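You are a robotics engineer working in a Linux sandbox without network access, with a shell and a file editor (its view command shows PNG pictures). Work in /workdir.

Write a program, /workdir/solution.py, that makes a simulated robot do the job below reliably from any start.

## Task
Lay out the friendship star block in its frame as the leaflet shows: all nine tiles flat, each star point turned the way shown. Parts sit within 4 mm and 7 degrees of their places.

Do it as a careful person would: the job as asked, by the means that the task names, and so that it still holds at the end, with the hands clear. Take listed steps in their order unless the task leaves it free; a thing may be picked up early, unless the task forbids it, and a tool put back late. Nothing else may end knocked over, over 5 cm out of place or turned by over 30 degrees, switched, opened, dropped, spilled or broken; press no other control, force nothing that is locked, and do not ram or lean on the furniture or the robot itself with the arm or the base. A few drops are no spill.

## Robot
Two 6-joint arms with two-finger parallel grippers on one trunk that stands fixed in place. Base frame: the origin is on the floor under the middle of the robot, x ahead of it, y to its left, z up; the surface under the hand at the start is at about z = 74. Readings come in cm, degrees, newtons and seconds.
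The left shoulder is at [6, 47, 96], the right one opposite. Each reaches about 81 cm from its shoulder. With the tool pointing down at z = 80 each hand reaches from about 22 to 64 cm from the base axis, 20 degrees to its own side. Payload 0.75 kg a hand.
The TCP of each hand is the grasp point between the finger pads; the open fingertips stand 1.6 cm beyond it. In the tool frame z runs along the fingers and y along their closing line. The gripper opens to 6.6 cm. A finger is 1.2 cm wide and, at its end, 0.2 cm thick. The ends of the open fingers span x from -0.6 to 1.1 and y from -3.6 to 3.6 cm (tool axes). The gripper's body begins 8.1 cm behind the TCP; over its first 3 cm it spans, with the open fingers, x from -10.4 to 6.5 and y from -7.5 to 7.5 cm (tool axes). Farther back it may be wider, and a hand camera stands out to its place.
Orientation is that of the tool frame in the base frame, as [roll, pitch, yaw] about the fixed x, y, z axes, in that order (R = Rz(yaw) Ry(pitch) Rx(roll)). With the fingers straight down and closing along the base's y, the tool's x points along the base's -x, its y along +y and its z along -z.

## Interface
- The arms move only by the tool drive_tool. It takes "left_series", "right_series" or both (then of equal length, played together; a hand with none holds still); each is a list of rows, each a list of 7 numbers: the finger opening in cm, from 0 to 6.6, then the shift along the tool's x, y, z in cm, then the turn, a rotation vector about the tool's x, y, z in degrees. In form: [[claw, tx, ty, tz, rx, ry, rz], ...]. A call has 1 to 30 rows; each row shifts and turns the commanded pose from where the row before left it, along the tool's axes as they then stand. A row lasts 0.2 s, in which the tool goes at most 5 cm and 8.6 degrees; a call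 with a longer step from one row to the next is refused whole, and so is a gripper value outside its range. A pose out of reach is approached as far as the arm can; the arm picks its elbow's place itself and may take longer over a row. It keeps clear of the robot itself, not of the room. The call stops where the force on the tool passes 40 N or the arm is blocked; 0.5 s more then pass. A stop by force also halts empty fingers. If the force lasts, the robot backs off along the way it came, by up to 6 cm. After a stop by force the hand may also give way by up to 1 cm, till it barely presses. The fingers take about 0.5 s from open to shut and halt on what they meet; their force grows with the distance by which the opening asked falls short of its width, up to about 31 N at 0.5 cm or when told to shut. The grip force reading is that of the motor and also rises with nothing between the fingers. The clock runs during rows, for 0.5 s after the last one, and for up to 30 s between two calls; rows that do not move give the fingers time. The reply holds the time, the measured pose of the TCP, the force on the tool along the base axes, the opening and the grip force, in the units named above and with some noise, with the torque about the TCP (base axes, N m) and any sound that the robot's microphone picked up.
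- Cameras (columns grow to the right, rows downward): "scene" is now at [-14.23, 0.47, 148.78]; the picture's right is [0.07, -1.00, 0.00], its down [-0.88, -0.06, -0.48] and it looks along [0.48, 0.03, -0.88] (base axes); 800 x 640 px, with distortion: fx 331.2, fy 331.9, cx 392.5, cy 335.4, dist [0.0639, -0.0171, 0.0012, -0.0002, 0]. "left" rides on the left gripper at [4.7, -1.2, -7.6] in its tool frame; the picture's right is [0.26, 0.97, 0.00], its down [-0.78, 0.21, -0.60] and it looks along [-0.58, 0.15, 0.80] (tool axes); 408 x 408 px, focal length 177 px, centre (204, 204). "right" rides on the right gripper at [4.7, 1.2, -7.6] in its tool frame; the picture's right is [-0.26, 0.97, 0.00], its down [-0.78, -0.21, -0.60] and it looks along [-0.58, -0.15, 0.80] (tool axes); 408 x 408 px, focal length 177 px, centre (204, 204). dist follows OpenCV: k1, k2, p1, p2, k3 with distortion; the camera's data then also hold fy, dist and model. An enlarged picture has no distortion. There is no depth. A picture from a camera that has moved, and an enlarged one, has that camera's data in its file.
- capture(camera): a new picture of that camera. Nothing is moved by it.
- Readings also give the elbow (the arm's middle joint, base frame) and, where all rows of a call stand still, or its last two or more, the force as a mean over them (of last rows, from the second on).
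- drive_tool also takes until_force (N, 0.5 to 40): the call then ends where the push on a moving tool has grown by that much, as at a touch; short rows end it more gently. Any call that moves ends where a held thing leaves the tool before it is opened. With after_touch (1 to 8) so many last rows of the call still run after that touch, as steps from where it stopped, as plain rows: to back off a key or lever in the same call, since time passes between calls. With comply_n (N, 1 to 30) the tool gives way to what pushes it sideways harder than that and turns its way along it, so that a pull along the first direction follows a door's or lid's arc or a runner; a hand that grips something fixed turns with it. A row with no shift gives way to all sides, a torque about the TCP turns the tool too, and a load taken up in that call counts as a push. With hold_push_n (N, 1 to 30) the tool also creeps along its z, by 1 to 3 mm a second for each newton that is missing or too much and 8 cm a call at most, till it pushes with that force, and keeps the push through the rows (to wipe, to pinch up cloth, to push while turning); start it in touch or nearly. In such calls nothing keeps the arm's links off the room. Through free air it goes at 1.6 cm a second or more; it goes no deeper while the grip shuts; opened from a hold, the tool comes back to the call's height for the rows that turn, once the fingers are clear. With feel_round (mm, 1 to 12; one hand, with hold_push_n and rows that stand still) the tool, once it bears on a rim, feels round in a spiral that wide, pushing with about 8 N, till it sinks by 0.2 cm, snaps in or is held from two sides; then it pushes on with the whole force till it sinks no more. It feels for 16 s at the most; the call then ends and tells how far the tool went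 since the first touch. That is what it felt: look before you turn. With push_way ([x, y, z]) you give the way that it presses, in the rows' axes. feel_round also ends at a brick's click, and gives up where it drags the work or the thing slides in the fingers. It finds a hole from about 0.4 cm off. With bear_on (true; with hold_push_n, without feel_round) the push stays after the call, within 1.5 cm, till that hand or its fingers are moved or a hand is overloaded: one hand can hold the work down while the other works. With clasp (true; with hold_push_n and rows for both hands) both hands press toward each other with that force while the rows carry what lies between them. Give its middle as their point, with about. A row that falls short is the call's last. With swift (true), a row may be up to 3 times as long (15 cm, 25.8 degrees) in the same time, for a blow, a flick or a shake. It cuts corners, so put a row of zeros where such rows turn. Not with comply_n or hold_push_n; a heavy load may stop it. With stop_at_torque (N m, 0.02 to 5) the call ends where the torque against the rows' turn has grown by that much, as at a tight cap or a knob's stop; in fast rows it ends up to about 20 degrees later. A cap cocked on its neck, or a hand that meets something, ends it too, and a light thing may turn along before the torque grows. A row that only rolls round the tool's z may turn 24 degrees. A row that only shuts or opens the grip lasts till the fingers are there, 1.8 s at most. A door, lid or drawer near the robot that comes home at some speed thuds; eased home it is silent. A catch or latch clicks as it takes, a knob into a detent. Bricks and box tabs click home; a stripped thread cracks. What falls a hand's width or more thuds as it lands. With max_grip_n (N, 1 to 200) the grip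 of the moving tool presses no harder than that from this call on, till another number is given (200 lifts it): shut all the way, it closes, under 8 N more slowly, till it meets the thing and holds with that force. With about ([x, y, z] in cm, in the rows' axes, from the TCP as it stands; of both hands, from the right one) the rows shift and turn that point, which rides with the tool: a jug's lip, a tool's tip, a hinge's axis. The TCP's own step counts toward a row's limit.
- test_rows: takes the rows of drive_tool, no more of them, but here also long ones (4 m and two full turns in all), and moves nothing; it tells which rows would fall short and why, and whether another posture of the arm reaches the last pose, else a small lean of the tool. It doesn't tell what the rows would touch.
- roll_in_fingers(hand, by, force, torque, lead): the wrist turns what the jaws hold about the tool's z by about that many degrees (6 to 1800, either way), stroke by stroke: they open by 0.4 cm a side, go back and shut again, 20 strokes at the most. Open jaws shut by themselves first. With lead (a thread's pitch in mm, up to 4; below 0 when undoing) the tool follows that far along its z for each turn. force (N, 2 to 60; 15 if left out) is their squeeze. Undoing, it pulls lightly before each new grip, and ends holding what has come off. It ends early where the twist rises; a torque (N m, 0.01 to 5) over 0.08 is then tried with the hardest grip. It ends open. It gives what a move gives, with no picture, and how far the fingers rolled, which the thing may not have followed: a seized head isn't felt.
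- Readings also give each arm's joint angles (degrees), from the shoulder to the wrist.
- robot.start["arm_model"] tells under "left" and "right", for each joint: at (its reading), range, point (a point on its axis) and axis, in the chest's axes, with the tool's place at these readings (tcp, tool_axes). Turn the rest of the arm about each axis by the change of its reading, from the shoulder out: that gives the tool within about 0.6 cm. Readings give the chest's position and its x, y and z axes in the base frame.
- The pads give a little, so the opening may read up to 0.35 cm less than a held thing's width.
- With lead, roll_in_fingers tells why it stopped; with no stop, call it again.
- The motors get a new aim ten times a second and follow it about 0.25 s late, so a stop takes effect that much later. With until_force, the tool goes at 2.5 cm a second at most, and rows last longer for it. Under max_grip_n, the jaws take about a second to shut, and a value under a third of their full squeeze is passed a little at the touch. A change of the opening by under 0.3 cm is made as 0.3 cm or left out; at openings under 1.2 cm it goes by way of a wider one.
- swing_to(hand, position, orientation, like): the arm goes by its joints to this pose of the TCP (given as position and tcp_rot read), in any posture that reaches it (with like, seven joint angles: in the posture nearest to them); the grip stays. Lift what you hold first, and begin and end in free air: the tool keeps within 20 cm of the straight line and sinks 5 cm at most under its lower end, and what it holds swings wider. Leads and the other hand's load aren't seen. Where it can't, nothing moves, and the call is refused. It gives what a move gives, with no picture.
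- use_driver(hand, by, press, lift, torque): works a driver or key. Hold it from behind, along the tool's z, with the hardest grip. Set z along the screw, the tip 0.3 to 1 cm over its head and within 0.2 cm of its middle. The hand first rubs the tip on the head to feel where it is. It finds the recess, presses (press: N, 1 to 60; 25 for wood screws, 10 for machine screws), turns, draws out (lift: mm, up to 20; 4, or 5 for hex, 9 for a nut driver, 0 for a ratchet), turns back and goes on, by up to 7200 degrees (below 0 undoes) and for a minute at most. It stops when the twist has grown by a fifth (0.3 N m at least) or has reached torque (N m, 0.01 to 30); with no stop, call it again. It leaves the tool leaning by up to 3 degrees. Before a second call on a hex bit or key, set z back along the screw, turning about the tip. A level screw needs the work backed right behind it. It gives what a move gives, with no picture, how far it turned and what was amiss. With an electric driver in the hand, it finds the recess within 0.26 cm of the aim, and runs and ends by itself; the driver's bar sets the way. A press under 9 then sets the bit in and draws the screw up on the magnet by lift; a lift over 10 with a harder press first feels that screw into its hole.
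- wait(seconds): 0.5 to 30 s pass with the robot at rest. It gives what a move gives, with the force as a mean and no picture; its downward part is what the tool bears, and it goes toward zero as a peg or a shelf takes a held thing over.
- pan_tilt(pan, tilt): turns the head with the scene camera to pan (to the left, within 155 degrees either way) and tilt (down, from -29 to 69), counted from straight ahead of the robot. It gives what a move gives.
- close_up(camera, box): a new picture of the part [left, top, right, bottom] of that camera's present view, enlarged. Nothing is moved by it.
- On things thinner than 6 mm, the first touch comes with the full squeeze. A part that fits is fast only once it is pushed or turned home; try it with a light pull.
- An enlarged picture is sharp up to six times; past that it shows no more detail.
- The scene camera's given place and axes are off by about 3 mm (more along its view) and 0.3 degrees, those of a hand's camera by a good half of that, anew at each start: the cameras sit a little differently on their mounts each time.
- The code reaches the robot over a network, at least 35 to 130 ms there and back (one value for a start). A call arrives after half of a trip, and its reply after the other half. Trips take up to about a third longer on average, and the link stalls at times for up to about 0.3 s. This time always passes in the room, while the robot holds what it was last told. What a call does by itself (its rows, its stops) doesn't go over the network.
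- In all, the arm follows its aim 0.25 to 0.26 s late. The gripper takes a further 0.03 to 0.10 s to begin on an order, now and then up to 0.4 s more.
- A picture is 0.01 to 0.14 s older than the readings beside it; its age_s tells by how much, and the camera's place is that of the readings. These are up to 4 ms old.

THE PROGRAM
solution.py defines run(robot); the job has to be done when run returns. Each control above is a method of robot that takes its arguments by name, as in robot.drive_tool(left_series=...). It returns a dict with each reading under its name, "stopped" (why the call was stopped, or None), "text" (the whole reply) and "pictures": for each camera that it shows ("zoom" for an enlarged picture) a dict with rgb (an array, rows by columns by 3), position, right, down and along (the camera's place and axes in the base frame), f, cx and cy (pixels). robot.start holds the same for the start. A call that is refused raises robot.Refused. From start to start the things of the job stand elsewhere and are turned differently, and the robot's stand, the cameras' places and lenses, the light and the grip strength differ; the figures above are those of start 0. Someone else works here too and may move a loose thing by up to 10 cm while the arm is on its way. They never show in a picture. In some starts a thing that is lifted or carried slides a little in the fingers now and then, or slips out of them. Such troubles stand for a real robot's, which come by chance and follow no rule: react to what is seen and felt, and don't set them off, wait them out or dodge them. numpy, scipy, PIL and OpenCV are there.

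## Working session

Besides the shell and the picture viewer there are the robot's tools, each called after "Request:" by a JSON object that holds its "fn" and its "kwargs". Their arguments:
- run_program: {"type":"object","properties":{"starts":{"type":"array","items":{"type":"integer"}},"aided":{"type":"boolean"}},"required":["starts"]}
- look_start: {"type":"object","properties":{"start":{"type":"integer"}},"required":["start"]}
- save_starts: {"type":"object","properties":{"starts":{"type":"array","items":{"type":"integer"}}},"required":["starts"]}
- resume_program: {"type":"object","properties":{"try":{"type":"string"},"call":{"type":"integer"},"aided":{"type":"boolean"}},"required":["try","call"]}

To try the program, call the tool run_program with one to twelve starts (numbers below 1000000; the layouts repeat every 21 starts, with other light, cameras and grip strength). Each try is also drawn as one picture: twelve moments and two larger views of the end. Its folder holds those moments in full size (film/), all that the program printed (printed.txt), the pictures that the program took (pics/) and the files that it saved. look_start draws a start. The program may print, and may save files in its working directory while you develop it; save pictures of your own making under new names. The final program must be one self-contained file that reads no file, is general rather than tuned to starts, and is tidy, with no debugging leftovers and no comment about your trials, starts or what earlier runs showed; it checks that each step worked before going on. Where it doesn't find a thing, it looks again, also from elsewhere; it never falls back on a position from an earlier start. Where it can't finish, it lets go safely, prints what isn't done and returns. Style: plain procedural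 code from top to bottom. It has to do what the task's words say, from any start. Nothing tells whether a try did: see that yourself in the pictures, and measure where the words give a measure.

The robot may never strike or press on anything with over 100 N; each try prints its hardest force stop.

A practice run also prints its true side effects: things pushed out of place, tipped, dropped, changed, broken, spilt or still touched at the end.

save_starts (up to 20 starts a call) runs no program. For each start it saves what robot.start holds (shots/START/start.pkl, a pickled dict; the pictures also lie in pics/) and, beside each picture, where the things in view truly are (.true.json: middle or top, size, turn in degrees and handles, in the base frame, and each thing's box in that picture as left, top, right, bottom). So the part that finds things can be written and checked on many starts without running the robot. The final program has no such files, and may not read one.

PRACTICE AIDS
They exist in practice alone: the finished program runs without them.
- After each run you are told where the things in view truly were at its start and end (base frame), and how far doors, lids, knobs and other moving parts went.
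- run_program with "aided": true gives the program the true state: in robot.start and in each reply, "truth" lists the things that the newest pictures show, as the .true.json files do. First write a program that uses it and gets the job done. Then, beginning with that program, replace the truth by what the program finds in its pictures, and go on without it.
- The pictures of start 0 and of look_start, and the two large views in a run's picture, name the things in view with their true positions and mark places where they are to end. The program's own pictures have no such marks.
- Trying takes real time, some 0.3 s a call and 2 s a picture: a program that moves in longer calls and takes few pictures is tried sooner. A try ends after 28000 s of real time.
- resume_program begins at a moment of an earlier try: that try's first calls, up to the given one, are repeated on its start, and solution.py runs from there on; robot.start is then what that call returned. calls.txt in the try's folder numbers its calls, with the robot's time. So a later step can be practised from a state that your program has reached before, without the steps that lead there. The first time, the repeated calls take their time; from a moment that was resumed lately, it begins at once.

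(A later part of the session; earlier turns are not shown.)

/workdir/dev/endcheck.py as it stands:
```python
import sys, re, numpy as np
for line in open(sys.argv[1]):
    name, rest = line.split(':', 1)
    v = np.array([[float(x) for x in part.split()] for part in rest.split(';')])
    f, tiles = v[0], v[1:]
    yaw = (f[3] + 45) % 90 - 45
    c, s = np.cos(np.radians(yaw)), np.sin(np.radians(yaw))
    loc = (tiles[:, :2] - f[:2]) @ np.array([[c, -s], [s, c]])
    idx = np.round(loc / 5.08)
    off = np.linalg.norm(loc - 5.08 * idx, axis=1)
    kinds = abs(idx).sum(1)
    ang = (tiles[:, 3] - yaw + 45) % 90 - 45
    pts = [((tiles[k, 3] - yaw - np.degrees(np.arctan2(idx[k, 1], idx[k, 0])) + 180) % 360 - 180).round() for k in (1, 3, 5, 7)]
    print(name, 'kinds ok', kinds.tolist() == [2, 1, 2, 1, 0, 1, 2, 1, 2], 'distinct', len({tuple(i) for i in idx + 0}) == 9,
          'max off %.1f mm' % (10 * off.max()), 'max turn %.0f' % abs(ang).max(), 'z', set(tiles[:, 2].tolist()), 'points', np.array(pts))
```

Request:
{"fn": "run_program", "kwargs": {"starts": [7012,7013,7014,7015,7016,7017,7018,7019,7020,7021,7022,7023]}}

```text
start 7012: the program ran to its end; ended at 541 s after 386 calls; force stops 0; side effects: none; picture: runs/034_start7012/film.png
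truly, at the start (base frame, cm): block frame middle [50.3, -13.2, 74.8], turned -91.0 degrees; corner tile middle [33.6, 2.6, 74.8], turned -1.0 degrees; star point tile middle [48.6, -30.5, 74.8], turned 31.0 degrees; corner tile middle [66.9, -44.6, 74.8], turned 80.0 degrees; star point tile middle [44.4, 6.7, 74.8], turned -121.0 degrees; centre tile middle [66.8, 15.9, 74.8], turned -39.0 degrees; star point tile middle [58.8, -34.4, 74.8], turned 62.0 degrees; corner tile middle [45.1, -51.0, 74.8], turned 84.0 degrees; star point tile middle [55.5, 24.4, 74.8], turned 20.0 degrees; corner tile middle [64.2, 7.3, 74.8], turned -121.0 degrees
truly, at the end (base frame, cm): block frame middle [50.3, -12.0, 74.8], turned -91.0 degrees; corner tile middle [55.3, -17.3, 75.6], turned -91.0 degrees; star point tile middle [50.2, -17.1, 75.6], turned 179.0 degrees; corner tile middle [55.5, -7.0, 75.6], turned 90.0 degrees; star point tile middle [50.4, -6.9, 75.6], turned 0.0 degrees; centre tile middle [50.4, -12.0, 75.6], turned -91.0 degrees; star point tile middle [55.5, -12.2, 75.6], turned -91.0 degrees; corner tile middle [45.1, -17.1, 75.6], turned 89.0 degrees; star point tile middle [45.3, -12.0, 75.6], turned 89.0 degrees; corner tile middle [45.2, -6.9, 75.6], turned 179.0 degrees
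The block is laid: all nine tiles lie flat in the frame as the leaflet shows.

start 7013: the program ran to its end; ended at 612 s after 417 calls; force stops 0; side effects: none; picture: runs/034_start7013/film.png
truly, at the start (base frame, cm): block frame middle [56.2, -1.5, 74.8], turned 108.0 degrees; corner tile middle [40.2, 18.9, 74.8], turned -33.0 degrees; star point tile middle [39.5, -19.9, 74.8], turned 55.0 degrees; corner tile middle [50.7, -22.7, 74.8], turned -29.0 degrees; star point tile middle [38.5, 32.0, 74.8], turned 109.0 degrees; centre tile middle [32.8, -8.1, 74.8], turned -14.0 degrees; star point tile middle [55.1, -32.1, 74.8], turned 61.0 degrees; corner tile middle [60.8, -22.9, 74.8], turned -140.0 degrees; star point tile middle [52.2, 24.2, 74.8], turned 68.0 degrees; corner tile middle [63.6, 19.9, 74.8], turned 98.0 degrees
truly, at the end (base frame, cm): block frame middle [55.7, 0.0, 74.8], turned 107.0 degrees; corner tile middle [52.3, -6.5, 75.6], turned -73.0 degrees; star point tile middle [57.1, -5.0, 75.6], turned -163.0 degrees; corner tile middle [59.0, 6.3, 75.6], turned -73.0 degrees; star point tile middle [50.8, -1.6, 75.6], turned 107.0 degrees; centre tile middle [55.6, -0.1, 75.6], turned -73.0 degrees; star point tile middle [60.5, 1.3, 75.6], turned -73.0 degrees; corner tile middle [62.0, -3.5, 75.6], turned -163.0 degrees; star point tile middle [54.2, 4.8, 75.6], turned 17.0 degrees; corner tile middle [49.3, 3.2, 75.6], turned 17.0 degrees
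Trouble: the point is not where it was seen
The block is laid: all nine tiles lie flat in the frame as the leaflet shows.

start 7014: the program ran to its end; ended at 576 s after 397 calls; force stops 0; side effects: none; picture: runs/034_start7014/film.png
truly, at the start (base frame, cm): block frame middle [56.2, -2.5, 74.8], turned -88.0 degrees; corner tile middle [58.8, 20.0, 74.8], turned 31.0 degrees; star point tile middle [32.1, -33.2, 74.8], turned -131.0 degrees; corner tile middle [54.4, -22.3, 74.8], turned 53.0 degrees; star point tile middle [33.3, 0.5, 74.8], turned -167.0 degrees; centre tile middle [67.3, 28.6, 74.8], turned -65.0 degrees; star point tile middle [46.4, -31.8, 74.8], turned 19.0 degrees; corner tile middle [38.0, -14.7, 74.8], turned -99.0 degrees; star point tile middle [47.0, 24.7, 74.8], turned -121.0 degrees; corner tile middle [35.2, 32.2, 74.8], turned 87.0 degrees
truly, at the end (base frame, cm): block frame middle [55.1, -1.2, 74.8], turned -84.0 degrees; corner tile middle [49.4, 3.2, 75.6], turned -84.0 degrees; star point tile middle [54.5, 3.8, 75.6], turned 6.0 degrees; corner tile middle [60.6, -5.8, 75.6], turned 6.0 degrees; star point tile middle [60.2, -0.8, 75.6], turned -84.0 degrees; centre tile middle [55.1, -1.3, 75.6], turned -174.0 degrees; star point tile middle [55.6, -6.3, 75.6], turned -174.0 degrees; corner tile middle [59.5, 4.3, 75.6], turned -173.0 degrees; star point tile middle [50.0, -1.8, 75.6], turned 96.0 degrees; corner tile middle [50.5, -6.9, 75.6], turned 6.0 degrees
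Trouble: the centre is not where it was seen
The block is laid: all nine tiles lie flat in the frame as the leaflet shows.

start 7015: the program ran to its end; ended at 614 s after 411 calls; force stops 0; side effects: none; picture: runs/034_start7015/film.png
truly, at the start (base frame, cm): block frame middle [45.8, -5.2, 74.8], turned 78.0 degrees; corner tile middle [65.2, 10.9, 74.8], turned -113.0 degrees; star point tile middle [46.1, -28.6, 74.8], turned 47.0 degrees; corner tile middle [41.3, -37.5, 74.8], turned 74.0 degrees; star point tile middle [70.5, 23.9, 74.8], turned -18.0 degrees; centre tile middle [62.6, -14.3, 74.8], turned 88.0 degrees; star point tile middle [58.0, -29.3, 74.8], turned -106.0 degrees; corner tile middle [60.3, -37.0, 74.8], turned -99.0 degrees; star point tile middle [61.3, 23.1, 74.8], turned 89.0 degrees; corner tile middle [39.3, 28.0, 74.8], turned 97.0 degrees; star block leaflet middle [81.4, -8.7, 87.3], turned -86.0 degrees
truly, at the end (base frame, cm): block frame middle [43.3, -4.7, 74.8], turned 78.0 degrees; corner tile middle [37.4, -8.7, 75.6], turned 168.0 degrees; star point tile middle [42.3, -9.8, 75.6], turned 168.0 degrees; corner tile middle [49.4, -0.9, 75.6], turned 78.0 degrees; star point tile middle [38.4, -3.8, 75.6], turned 78.0 degrees; centre tile middle [43.4, -4.8, 75.6], turned 78.0 degrees; star point tile middle [48.3, -5.9, 75.6], turned -102.0 degrees; corner tile middle [47.3, -10.8, 75.6], turned -102.0 degrees; star point tile middle [44.4, 0.2, 75.6], turned -12.0 degrees; corner tile middle [39.3, 1.2, 75.6], turned -12.0 degrees
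Trouble: the hand does not come down where it should
Trouble: the fingers missed the corner
The block is laid: all nine tiles lie flat in the frame as the leaflet shows.

start 7016: the program ran to its end; ended at 563 s after 377 calls; force stops 0; side effects: none; picture: runs/034_start7016/film.png
truly, at the start (base frame, cm): block frame middle [46.9, -9.8, 74.8], turned 95.0 degrees; corner tile middle [53.9, 31.2, 74.8], turned 13.0 degrees; star point tile middle [64.1, -11.1, 74.8], turned 154.0 degrees; corner tile middle [60.7, -30.6, 74.8], turned -145.0 degrees; star point tile middle [64.0, 16.4, 74.8], turned 47.0 degrees; centre tile middle [54.8, 7.7, 74.8], turned -82.0 degrees; star point tile middle [48.1, -29.1, 74.8], turned 93.0 degrees; corner tile middle [44.8, -41.6, 74.8], turned 26.0 degrees; star point tile middle [34.9, 18.3, 74.8], turned 14.0 degrees; corner tile middle [44.0, 32.3, 74.8], turned -70.0 degrees
truly, at the end (base frame, cm): block frame middle [47.7, -9.4, 74.8], turned 96.0 degrees; corner tile middle [42.0, -4.9, 75.6], turned -84.0 degrees; star point tile middle [52.8, -9.0, 75.6], turned -84.0 degrees; corner tile middle [53.2, -14.0, 75.6], turned -174.0 degrees; star point tile middle [42.6, -10.0, 75.6], turned 96.0 degrees; centre tile middle [47.7, -9.4, 75.6], turned -174.0 degrees; star point tile middle [48.2, -14.5, 75.6], turned -174.0 degrees; corner tile middle [52.1, -3.8, 75.6], turned 7.0 degrees; star point tile middle [47.1, -4.3, 75.6], turned 7.0 degrees; corner tile middle [43.1, -15.0, 75.6], turned -174.0 degrees
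The block is laid: all nine tiles lie flat in the frame as the leaflet shows.

start 7017: the program ran to its end; ended at 609 s after 415 calls; force stops 0; side effects: none; picture: runs/034_start7017/film.png
truly, at the start (base frame, cm): block frame middle [47.8, -4.5, 74.8], turned -89.0 degrees; corner tile middle [49.0, 14.6, 74.8], turned 80.0 degrees; star point tile middle [37.3, -25.0, 74.8], turned -168.0 degrees; corner tile middle [34.3, -36.0, 74.8], turned -66.0 degrees; star point tile middle [55.5, 23.1, 74.8], turned -4.0 degrees; centre tile middle [28.7, 25.3, 74.8], turned 99.0 degrees; star point tile middle [52.9, -34.0, 74.8], turned -1.0 degrees; corner tile middle [60.7, -28.0, 74.8], turned 48.0 degrees; star point tile middle [39.4, 21.6, 74.8], turned 0.0 degrees; corner tile middle [65.1, 27.9, 74.8], turned -19.0 degrees
truly, at the end (base frame, cm): block frame middle [48.1, -3.9, 74.8], turned -86.0 degrees; corner tile middle [43.2, -9.4, 75.6], turned 4.0 degrees; star point tile middle [48.3, -9.1, 75.6], turned -176.0 degrees; corner tile middle [52.7, 1.5, 75.6], turned -85.0 degrees; star point tile middle [42.9, -4.4, 75.6], turned 94.0 degrees; centre tile middle [48.0, -4.0, 75.6], turned 4.0 degrees; star point tile middle [53.1, -3.6, 75.6], turned -86.0 degrees; corner tile middle [53.5, -8.7, 75.6], turned 4.0 degrees; star point tile middle [47.6, 1.1, 75.6], turned 5.0 degrees; corner tile middle [42.5, 0.7, 75.6], turned -86.0 degrees
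Trouble: the centre is not where it was seen
The block is laid: all nine tiles lie flat in the frame as the leaflet shows.

start 7018: the program ran to its end; ended at 614 s after 420 calls; force stops 0; side effects: none; picture: runs/034_start7018/film.png
truly, at the start (base frame, cm): block frame middle [55.8, -2.2, 74.8], turned 177.0 degrees; corner tile middle [48.6, 14.9, 74.8], turned 169.0 degrees; star point tile middle [37.8, -24.5, 74.8], turned -165.0 degrees; corner tile middle [54.5, -22.0, 74.8], turned -176.0 degrees; star point tile middle [57.9, 27.4, 74.8], turned 99.0 degrees; centre tile middle [60.9, 15.6, 74.8], turned 97.0 degrees; star point tile middle [60.3, -43.3, 74.8], turned 123.0 degrees; corner tile middle [55.4, -31.5, 74.8], turned -121.0 degrees; star point tile middle [36.9, 27.3, 74.8], turned -167.0 degrees; corner tile middle [44.9, 26.1, 74.8], turned 5.0 degrees
truly, at the end (base frame, cm): block frame middle [55.0, -1.2, 74.8], turned 178.0 degrees; corner tile middle [49.8, -6.3, 75.6], turned 88.0 degrees; star point tile middle [54.8, -6.4, 75.6], turned 178.0 degrees; corner tile middle [60.1, 3.6, 75.6], turned 179.0 degrees; star point tile middle [49.9, -1.2, 75.6], turned 88.0 degrees; centre tile middle [55.0, -1.3, 75.6], turned -2.0 degrees; star point tile middle [60.1, -1.5, 75.6], turned -92.0 degrees; corner tile middle [59.9, -6.6, 75.6], turned -92.0 degrees; star point tile middle [55.0, 3.7, 75.6], turned -2.0 degrees; corner tile middle [49.9, 3.9, 75.6], turned -92.0 degrees
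Trouble: the fingers missed the corner
The block is laid: all nine tiles lie flat in the frame as the leaflet shows.

start 7019: the program ran to its end; ended at 546 s after 372 calls; force stops 0; side effects: none; picture: runs/034_start7019/film.png
truly, at the start (base frame, cm): block frame middle [56.0, 1.1, 74.8], turned -97.0 degrees; corner tile middle [57.0, 33.3, 74.8], turned 173.0 degrees; star point tile middle [55.2, -17.0, 74.8], turned 159.0 degrees; corner tile middle [58.8, -28.2, 74.8], turned 157.0 degrees; star point tile middle [53.4, 24.1, 74.8], turned 128.0 degrees; centre tile middle [39.4, 25.7, 74.8], turned -113.0 degrees; star point tile middle [44.6, -25.4, 74.8], turned 96.0 degrees; corner tile middle [68.1, -22.3, 74.8], turned 1.0 degrees; star point tile middle [68.7, 30.6, 74.8], turned -20.0 degrees; corner tile middle [35.8, 37.6, 74.8], turned 144.0 degrees
truly, at the end (base frame, cm): block frame middle [55.5, 0.2, 74.8], turned -99.0 degrees; corner tile middle [61.2, 4.6, 75.6], turned 171.0 degrees; star point tile middle [54.7, -4.7, 75.6], turned 171.0 degrees; corner tile middle [51.2, 6.2, 75.6], turned -99.0 degrees; star point tile middle [56.2, 5.4, 75.6], turned -9.0 degrees; centre tile middle [55.5, 0.4, 75.6], turned -99.0 degrees; star point tile middle [50.4, 1.1, 75.6], turned 81.0 degrees; corner tile middle [49.6, -3.9, 75.6], turned 81.0 degrees; star point tile middle [60.5, -0.4, 75.6], turned -99.0 degrees; corner tile middle [59.7, -5.4, 75.6], turned 171.0 degrees
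The block is laid: all nine tiles lie flat in the frame as the leaflet shows.

start 7020: the program ran to its end; ended at 618 s after 418 calls; force stops 0; side effects: none; picture: runs/034_start7020/film.png
truly, at the start (base frame, cm): block frame middle [59.3, -6.3, 74.8], turned 89.0 degrees; corner tile middle [67.1, 26.8, 74.8], turned 133.0 degrees; star point tile middle [36.6, 1.9, 74.8], turned -29.0 degrees; corner tile middle [39.2, -12.8, 74.8], turned 117.0 degrees; star point tile middle [58.6, 12.7, 74.8], turned 15.0 degrees; centre tile middle [39.5, 13.1, 74.8], turned 116.0 degrees; star point tile middle [41.7, -23.7, 74.8], turned 13.0 degrees; corner tile middle [50.5, -41.4, 74.8], turned -141.0 degrees; star point tile middle [39.4, 22.4, 74.8], turned -77.0 degrees; corner tile middle [53.7, 23.7, 74.8], turned -22.0 degrees
truly, at the end (base frame, cm): block frame middle [58.9, -4.5, 74.8], turned 93.0 degrees; corner tile middle [53.5, 0.2, 75.6], turned 3.0 degrees; star point tile middle [64.0, -4.4, 75.6], turned -87.0 degrees; corner tile middle [64.2, -9.5, 75.6], turned 93.0 degrees; star point tile middle [58.6, 0.5, 75.6], turned 3.0 degrees; centre tile middle [58.9, -4.6, 75.6], turned 3.0 degrees; star point tile middle [59.1, -9.7, 75.6], turned -177.0 degrees; corner tile middle [63.7, 0.7, 75.6], turned -177.0 degrees; star point tile middle [53.8, -4.9, 75.6], turned 93.0 degrees; corner tile middle [54.0, -10.0, 75.6], turned -87.0 degrees
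The block is laid: all nine tiles lie flat in the frame as the leaflet shows.

start 7021: the program ran to its end; ended at 558 s after 385 calls; force stops 0; side effects: none; picture: runs/034_start7021/film.png
truly, at the start (base frame, cm): block frame middle [35.7, -7.1, 74.8], turned 89.0 degrees; corner tile middle [30.7, 22.3, 74.8], turned -119.0 degrees; star point tile middle [63.1, 6.5, 74.8], turned 130.0 degrees; corner tile middle [72.2, -34.4, 74.8], turned 95.0 degrees; star point tile middle [52.7, -17.8, 74.8], turned 43.0 degrees; centre tile middle [61.9, -11.0, 74.8], turned 121.0 degrees; star point tile middle [31.2, -25.8, 74.8], turned -103.0 degrees; corner tile middle [53.5, -27.3, 74.8], turned -142.0 degrees; star point tile middle [45.3, 24.6, 74.8], turned -147.0 degrees; corner tile middle [54.5, 10.3, 74.8], turned -110.0 degrees
truly, at the end (base frame, cm): block frame middle [36.5, -7.6, 74.8], turned 92.0 degrees; corner tile middle [31.7, -13.0, 75.6], turned -178.0 degrees; star point tile middle [31.5, -7.9, 75.6], turned 92.0 degrees; corner tile middle [41.9, -12.6, 75.6], turned 92.0 degrees; star point tile middle [41.7, -7.5, 75.6], turned -88.0 degrees; centre tile middle [36.6, -7.7, 75.6], turned 92.0 degrees; star point tile middle [36.8, -12.8, 75.6], turned -178.0 degrees; corner tile middle [41.5, -2.4, 75.6], turned -177.0 degrees; star point tile middle [36.4, -2.6, 75.6], turned 3.0 degrees; corner tile middle [31.3, -2.8, 75.6], turned -177.0 degrees
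The block is laid: all nine tiles lie flat in the frame as the leaflet shows.

start 7022: the program ran to its end; ended at 558 s after 383 calls; force stops 0; side effects: none; picture: runs/034_start7022/film.png
truly, at the start (base frame, cm): block frame middle [40.9, -6.8, 74.8], turned -12.0 degrees; corner tile middle [62.7, 24.7, 74.8], turned 117.0 degrees; star point tile middle [66.3, -39.5, 74.8], turned -89.0 degrees; corner tile middle [55.5, -34.4, 74.8], turned 167.0 degrees; star point tile middle [27.1, 9.8, 74.8], turned 89.0 degrees; centre tile middle [42.2, 12.4, 74.8], turned -91.0 degrees; star point tile middle [27.0, -29.7, 74.8], turned 103.0 degrees; corner tile middle [58.5, -23.0, 74.8], turned 80.0 degrees; star point tile middle [49.1, 23.0, 74.8], turned 12.0 degrees; corner tile middle [59.9, 9.6, 74.8], turned -26.0 degrees
truly, at the end (base frame, cm): block frame middle [41.4, -6.8, 74.8], turned -8.0 degrees; corner tile middle [37.0, -1.2, 75.6], turned -8.0 degrees; star point tile middle [46.5, -7.7, 75.6], turned -98.0 degrees; corner tile middle [47.2, -2.6, 75.6], turned 172.0 degrees; star point tile middle [42.2, -1.9, 75.6], turned -7.0 degrees; centre tile middle [41.5, -7.0, 75.6], turned 172.0 degrees; star point tile middle [40.7, -12.0, 75.6], turned 172.0 degrees; corner tile middle [45.7, -12.7, 75.6], turned 82.0 degrees; star point tile middle [36.3, -6.2, 75.6], turned 82.0 degrees; corner tile middle [35.7, -11.3, 75.6], turned -98.0 degrees
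Trouble: the fingers missed the point
The block is laid: all nine tiles lie flat in the frame as the leaflet shows.

start 7023: the program ran to its end; ended at 681 s after 456 calls; force stops 0; side effects: none; picture: runs/034_start7023/film.png
truly, at the start (base frame, cm): block frame middle [43.3, -1.6, 74.8], turned -178.0 degrees; corner tile middle [53.1, 25.2, 74.8], turned 78.0 degrees; star point tile middle [33.1, -20.8, 74.8], turned -157.0 degrees; corner tile middle [67.1, -29.1, 74.8], turned 180.0 degrees; star point tile middle [70.5, 23.0, 74.8], turned -56.0 degrees; centre tile middle [60.1, 10.4, 74.8], turned -108.0 degrees; star point tile middle [44.2, -34.3, 74.8], turned 91.0 degrees; corner tile middle [58.2, -18.6, 74.8], turned -152.0 degrees; star point tile middle [36.5, 19.1, 74.8], turned -109.0 degrees; corner tile middle [61.7, -1.0, 74.8], turned -139.0 degrees
truly, at the end (base frame, cm): block frame middle [40.5, -1.9, 74.8], turned -177.0 degrees; corner tile middle [35.2, 2.8, 75.6], turned 3.0 degrees; star point tile middle [40.9, -7.1, 75.6], turned -177.0 degrees; corner tile middle [45.5, 3.3, 75.6], turned -177.0 degrees; star point tile middle [35.6, -2.3, 75.6], turned 93.0 degrees; centre tile middle [40.6, -2.0, 75.6], turned -177.0 degrees; star point tile middle [45.7, -1.8, 75.6], turned -87.0 degrees; corner tile middle [46.0, -6.9, 75.6], turned -177.0 degrees; star point tile middle [40.3, 3.0, 75.6], turned 3.0 degrees; corner tile middle [35.8, -7.3, 75.6], turned -177.0 degrees
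Trouble: a move was stopped: stopped in row 6 (left hand): the held thing left the tool; the commanded pose is now the measured one
Trouble: a move was stopped: stopped in row 20 (right hand): the held thing left the tool; the commanded pose is now the measured one
The block is laid: all nine tiles lie flat in the frame as the leaflet shows.
```

```bash
cd /workdir && cat > tmp/end034.txt <<'EOF'
7012: 50.3 -12.0 74.8 -91; 55.3 -17.3 75.6 -91; 50.2 -17.1 75.6 179; 55.5 -7.0 75.6 90; 50.4 -6.9 75.6 0; 50.4 -12.0 75.6 -91; 55.5 -12.2 75.6 -91; 45.1 -17.1 75.6 89; 45.3 -12.0 75.6 89; 45.2 -6.9 75.6 179
7013: 55.7 0.0 74.8 107; 52.3 -6.5 75.6 -73; 57.1 -5.0 75.6 -163; 59.0 6.3 75.6 -73; 50.8 -1.6 75.6 107; 55.6 -0.1 75.6 -73; 60.5 1.3 75.6 -73; 62.0 -3.5 75.6 -163; 54.2 4.8 75.6 17; 49.3 3.2 75.6 17
7014: 55.1 -1.2 74.8 -84; 49.4 3.2 75.6 -84; 54.5 3.8 75.6 6; 60.6 -5.8 75.6 6; 60.2 -0.8 75.6 -84; 55.1 -1.3 75.6 -174; 55.6 -6.3 75.6 -174; 59.5 4.3 75.6 -173; 50.0 -1.8 75.6 96; 50.5 -6.9 75.6 6
7015: 43.3 -4.7 74.8 78; 37.4 -8.7 75.6 168; 42.3 -9.8 75.6 168; 49.4 -0.9 75.6 78; 38.4 -3.8 75.6 78; 43.4 -4.8 75.6 78; 48.3 -5.9 75.6 -102; 47.3 -10.8 75.6 -102; 44.4 0.2 75.6 -12; 39.3 1.2 75.6 -12
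7016: 47.7 -9.4 74.8 96; 42.0 -4.9 75.6 -84; 52.8 -9.0 75.6 -84; 53.2 -14.0 75.6 -174; 42.6 -10.0 75.6 96; 47.7 -9.4 75.6 -174; 48.2 -14.5 75.6 -174; 52.1 -3.8 75.6 7; 47.1 -4.3 75.6 7; 43.1 -15.0 75.6 -174
7017: 48.1 -3.9 74.8 -86; 43.2 -9.4 75.6 4; 48.3 -9.1 75.6 -176; 52.7 1.5 75.6 -85; 42.9 -4.4 75.6 94; 48.0 -4.0 75.6 4; 53.1 -3.6 75.6 -86; 53.5 -8.7 75.6 4; 47.6 1.1 75.6 5; 42.5 0.7 75.6 -86
7018: 55.0 -1.2 74.8 178; 49.8 -6.3 75.6 88; 54.8 -6.4 75.6 178; 60.1 3.6 75.6 179; 49.9 -1.2 75.6 88; 55.0 -1.3 75.6 -2; 60.1 -1.5 75.6 -92; 59.9 -6.6 75.6 -92; 55.0 3.7 75.6 -2; 49.9 3.9 75.6 -92
7019: 55.5 0.2 74.8 -99; 61.2 4.6 75.6 171; 54.7 -4.7 75.6 171; 51.2 6.2 75.6 -99; 56.2 5.4 75.6 -9; 55.5 0.4 75.6 -99; 50.4 1.1 75.6 81; 49.6 -3.9 75.6 81; 60.5 -0.4 75.6 -99; 59.7 -5.4 75.6 171
7020: 58.9 -4.5 74.8 93; 53.5 0.2 75.6 3; 64.0 -4.4 75.6 -87; 64.2 -9.5 75.6 93; 58.6 0.5 75.6 3; 58.9 -4.6 75.6 3; 59.1 -9.7 75.6 -177; 63.7 0.7 75.6 -177; 53.8 -4.9 75.6 93; 54.0 -10.0 75.6 -87
7021: 36.5 -7.6 74.8 92; 31.7 -13.0 75.6 -178; 31.5 -7.9 75.6 92; 41.9 -12.6 75.6 92; 41.7 -7.5 75.6 -88; 36.6 -7.7 75.6 92; 36.8 -12.8 75.6 -178; 41.5 -2.4 75.6 -177; 36.4 -2.6 75.6 3; 31.3 -2.8 75.6 -177
7022: 41.4 -6.8 74.8 -8; 37.0 -1.2 75.6 -8; 46.5 -7.7 75.6 -98; 47.2 -2.6 75.6 172; 42.2 -1.9 75.6 -7; 41.5 -7.0 75.6 172; 40.7 -12.0 75.6 172; 45.7 -12.7 75.6 82; 36.3 -6.2 75.6 82; 35.7 -11.3 75.6 -98
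7023: 40.5 -1.9 74.8 -177; 35.2 2.8 75.6 3; 40.9 -7.1 75.6 -177; 45.5 3.3 75.6 -177; 35.6 -2.3 75.6 93; 40.6 -2.0 75.6 -177; 45.7 -1.8 75.6 -87; 46.0 -6.9 75.6 -177; 40.3 3.0 75.6 3; 35.8 -7.3 75.6 -177
EOF
python dev/endcheck.py tmp/end034.txt
md5sum solution.py runs/032_start7000/solution.py runs/034_start7023/solution.py
cat runs/032_start70*/printed.txt runs/034_start70*/printed.txt | sed -E 's/stopped in row [0-9]+ \((left|right) hand\)//; s/(corner|point|centre)/tile/' | sort | uniq -c
grep -l "held thing left" runs/03[24]_start70*/printed.txt | wc -l
python - <<'EOF'
import glob, cv2, numpy as np
ims = []
for s in range(7012, 7024):
    fs = sorted(glob.glob(f'runs/034_start{s}/pics/*_zoom.png'), key=lambda f: int(f.split('/')[-1].split('_')[0]))
    im = cv2.imread(fs[-2]); h, w = im.shape[:2]
    im = cv2.resize(im[:int(.72 * h), int(.28 * w):int(.76 * w)], (350, 420), interpolation=cv2.INTER_CUBIC)
    cv2.putText(im, str(s), (5, 22), 0, .7, (0, 255, 255), 2)
    ims.append(im)
cv2.imwrite('tmp/ends034.png', np.vstack([np.hstack(ims[k:k + 4]) for k in (0, 4, 8)]))
EOF
```

```text
7012 kinds ok True distinct True max off 1.6 mm max turn 1 z {75.6} points [-90. -89. -90. -90.]
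7013 kinds ok True distinct True max off 1.9 mm max turn 0 z {75.6} points [-90. -90. -90. -90.]
7014 kinds ok True distinct True max off 1.7 mm max turn 1 z {75.6} points [-90. -90. -90. -90.]
7015 kinds ok True distinct True max off 1.7 mm max turn 0 z {75.6} points [-90. -90. -90. -90.]
7016 kinds ok True distinct True max off 1.4 mm max turn 1 z {75.6} points [-90. -90. -90. -89.]
7017 kinds ok True distinct True max off 2.1 mm max turn 1 z {75.6} points [-90. -90. -90. -89.]
7018 kinds ok True distinct True max off 2.5 mm max turn 1 z {75.6} points [-90. -90. -90. -90.]
7019 kinds ok True distinct True max off 2.1 mm max turn 0 z {75.6} points [-90. -90. -90. -90.]
7020 kinds ok True distinct True max off 2.0 mm max turn 0 z {75.6} points [-90. -90. -90. -90.]
7021 kinds ok True distinct True max off 1.8 mm max turn 1 z {75.6} points [-90. -90. -90. -89.]
7022 kinds ok True distinct True max off 2.2 mm max turn 1 z {75.6} points [-90. -89. -90. -90.]
7023 kinds ok True distinct True max off 2.5 mm max turn 0 z {75.6} points [-90. -90. -90. -90.]
c96a726cab32bec91a5a74228ffafe33  solution.py
c96a726cab32bec91a5a74228ffafe33  runs/032_start7000/solution.py
c96a726cab32bec91a5a74228ffafe33  runs/034_start7023/solution.py
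     24 The block is laid: all nine tiles lie flat in the frame as the leaflet shows.
     10 Trouble: a move was stopped: : the held thing left the tool; the commanded pose is now the measured one
      1 Trouble: the fingers missed the frame
      5 Trouble: the fingers missed the tile
      5 Trouble: the hand does not come down where it should
      5 Trouble: the tile is not where it was seen
5
```

View /workdir/tmp/ends034.png

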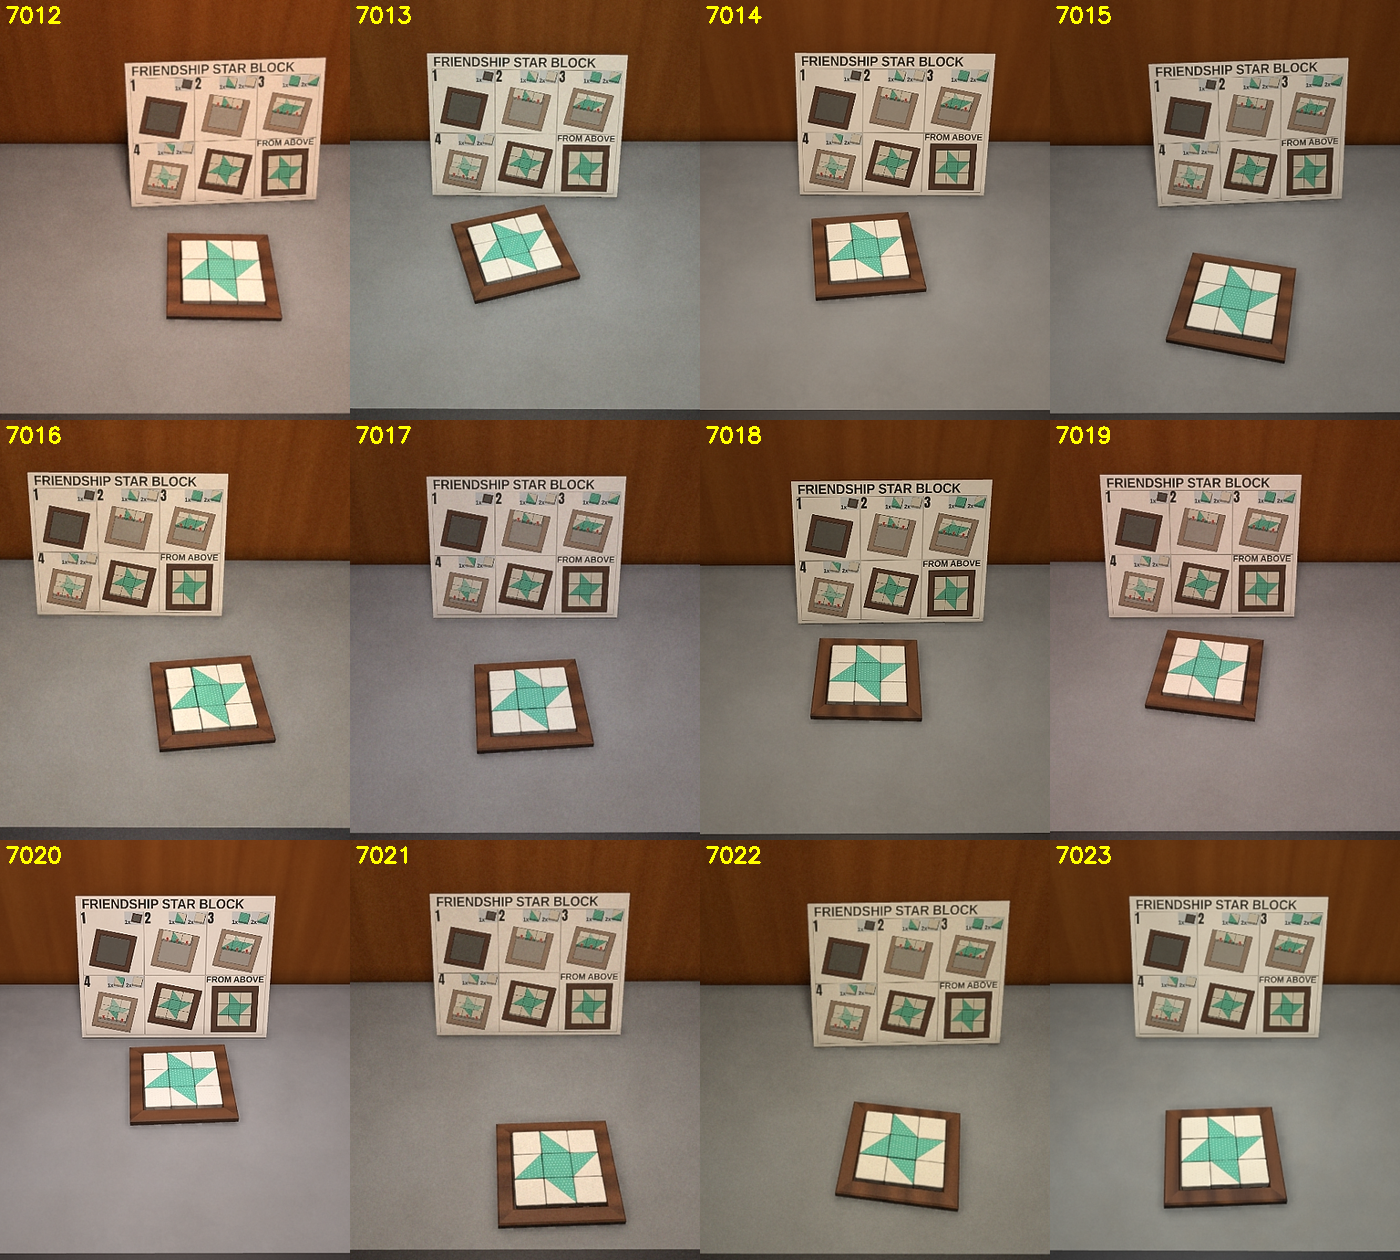

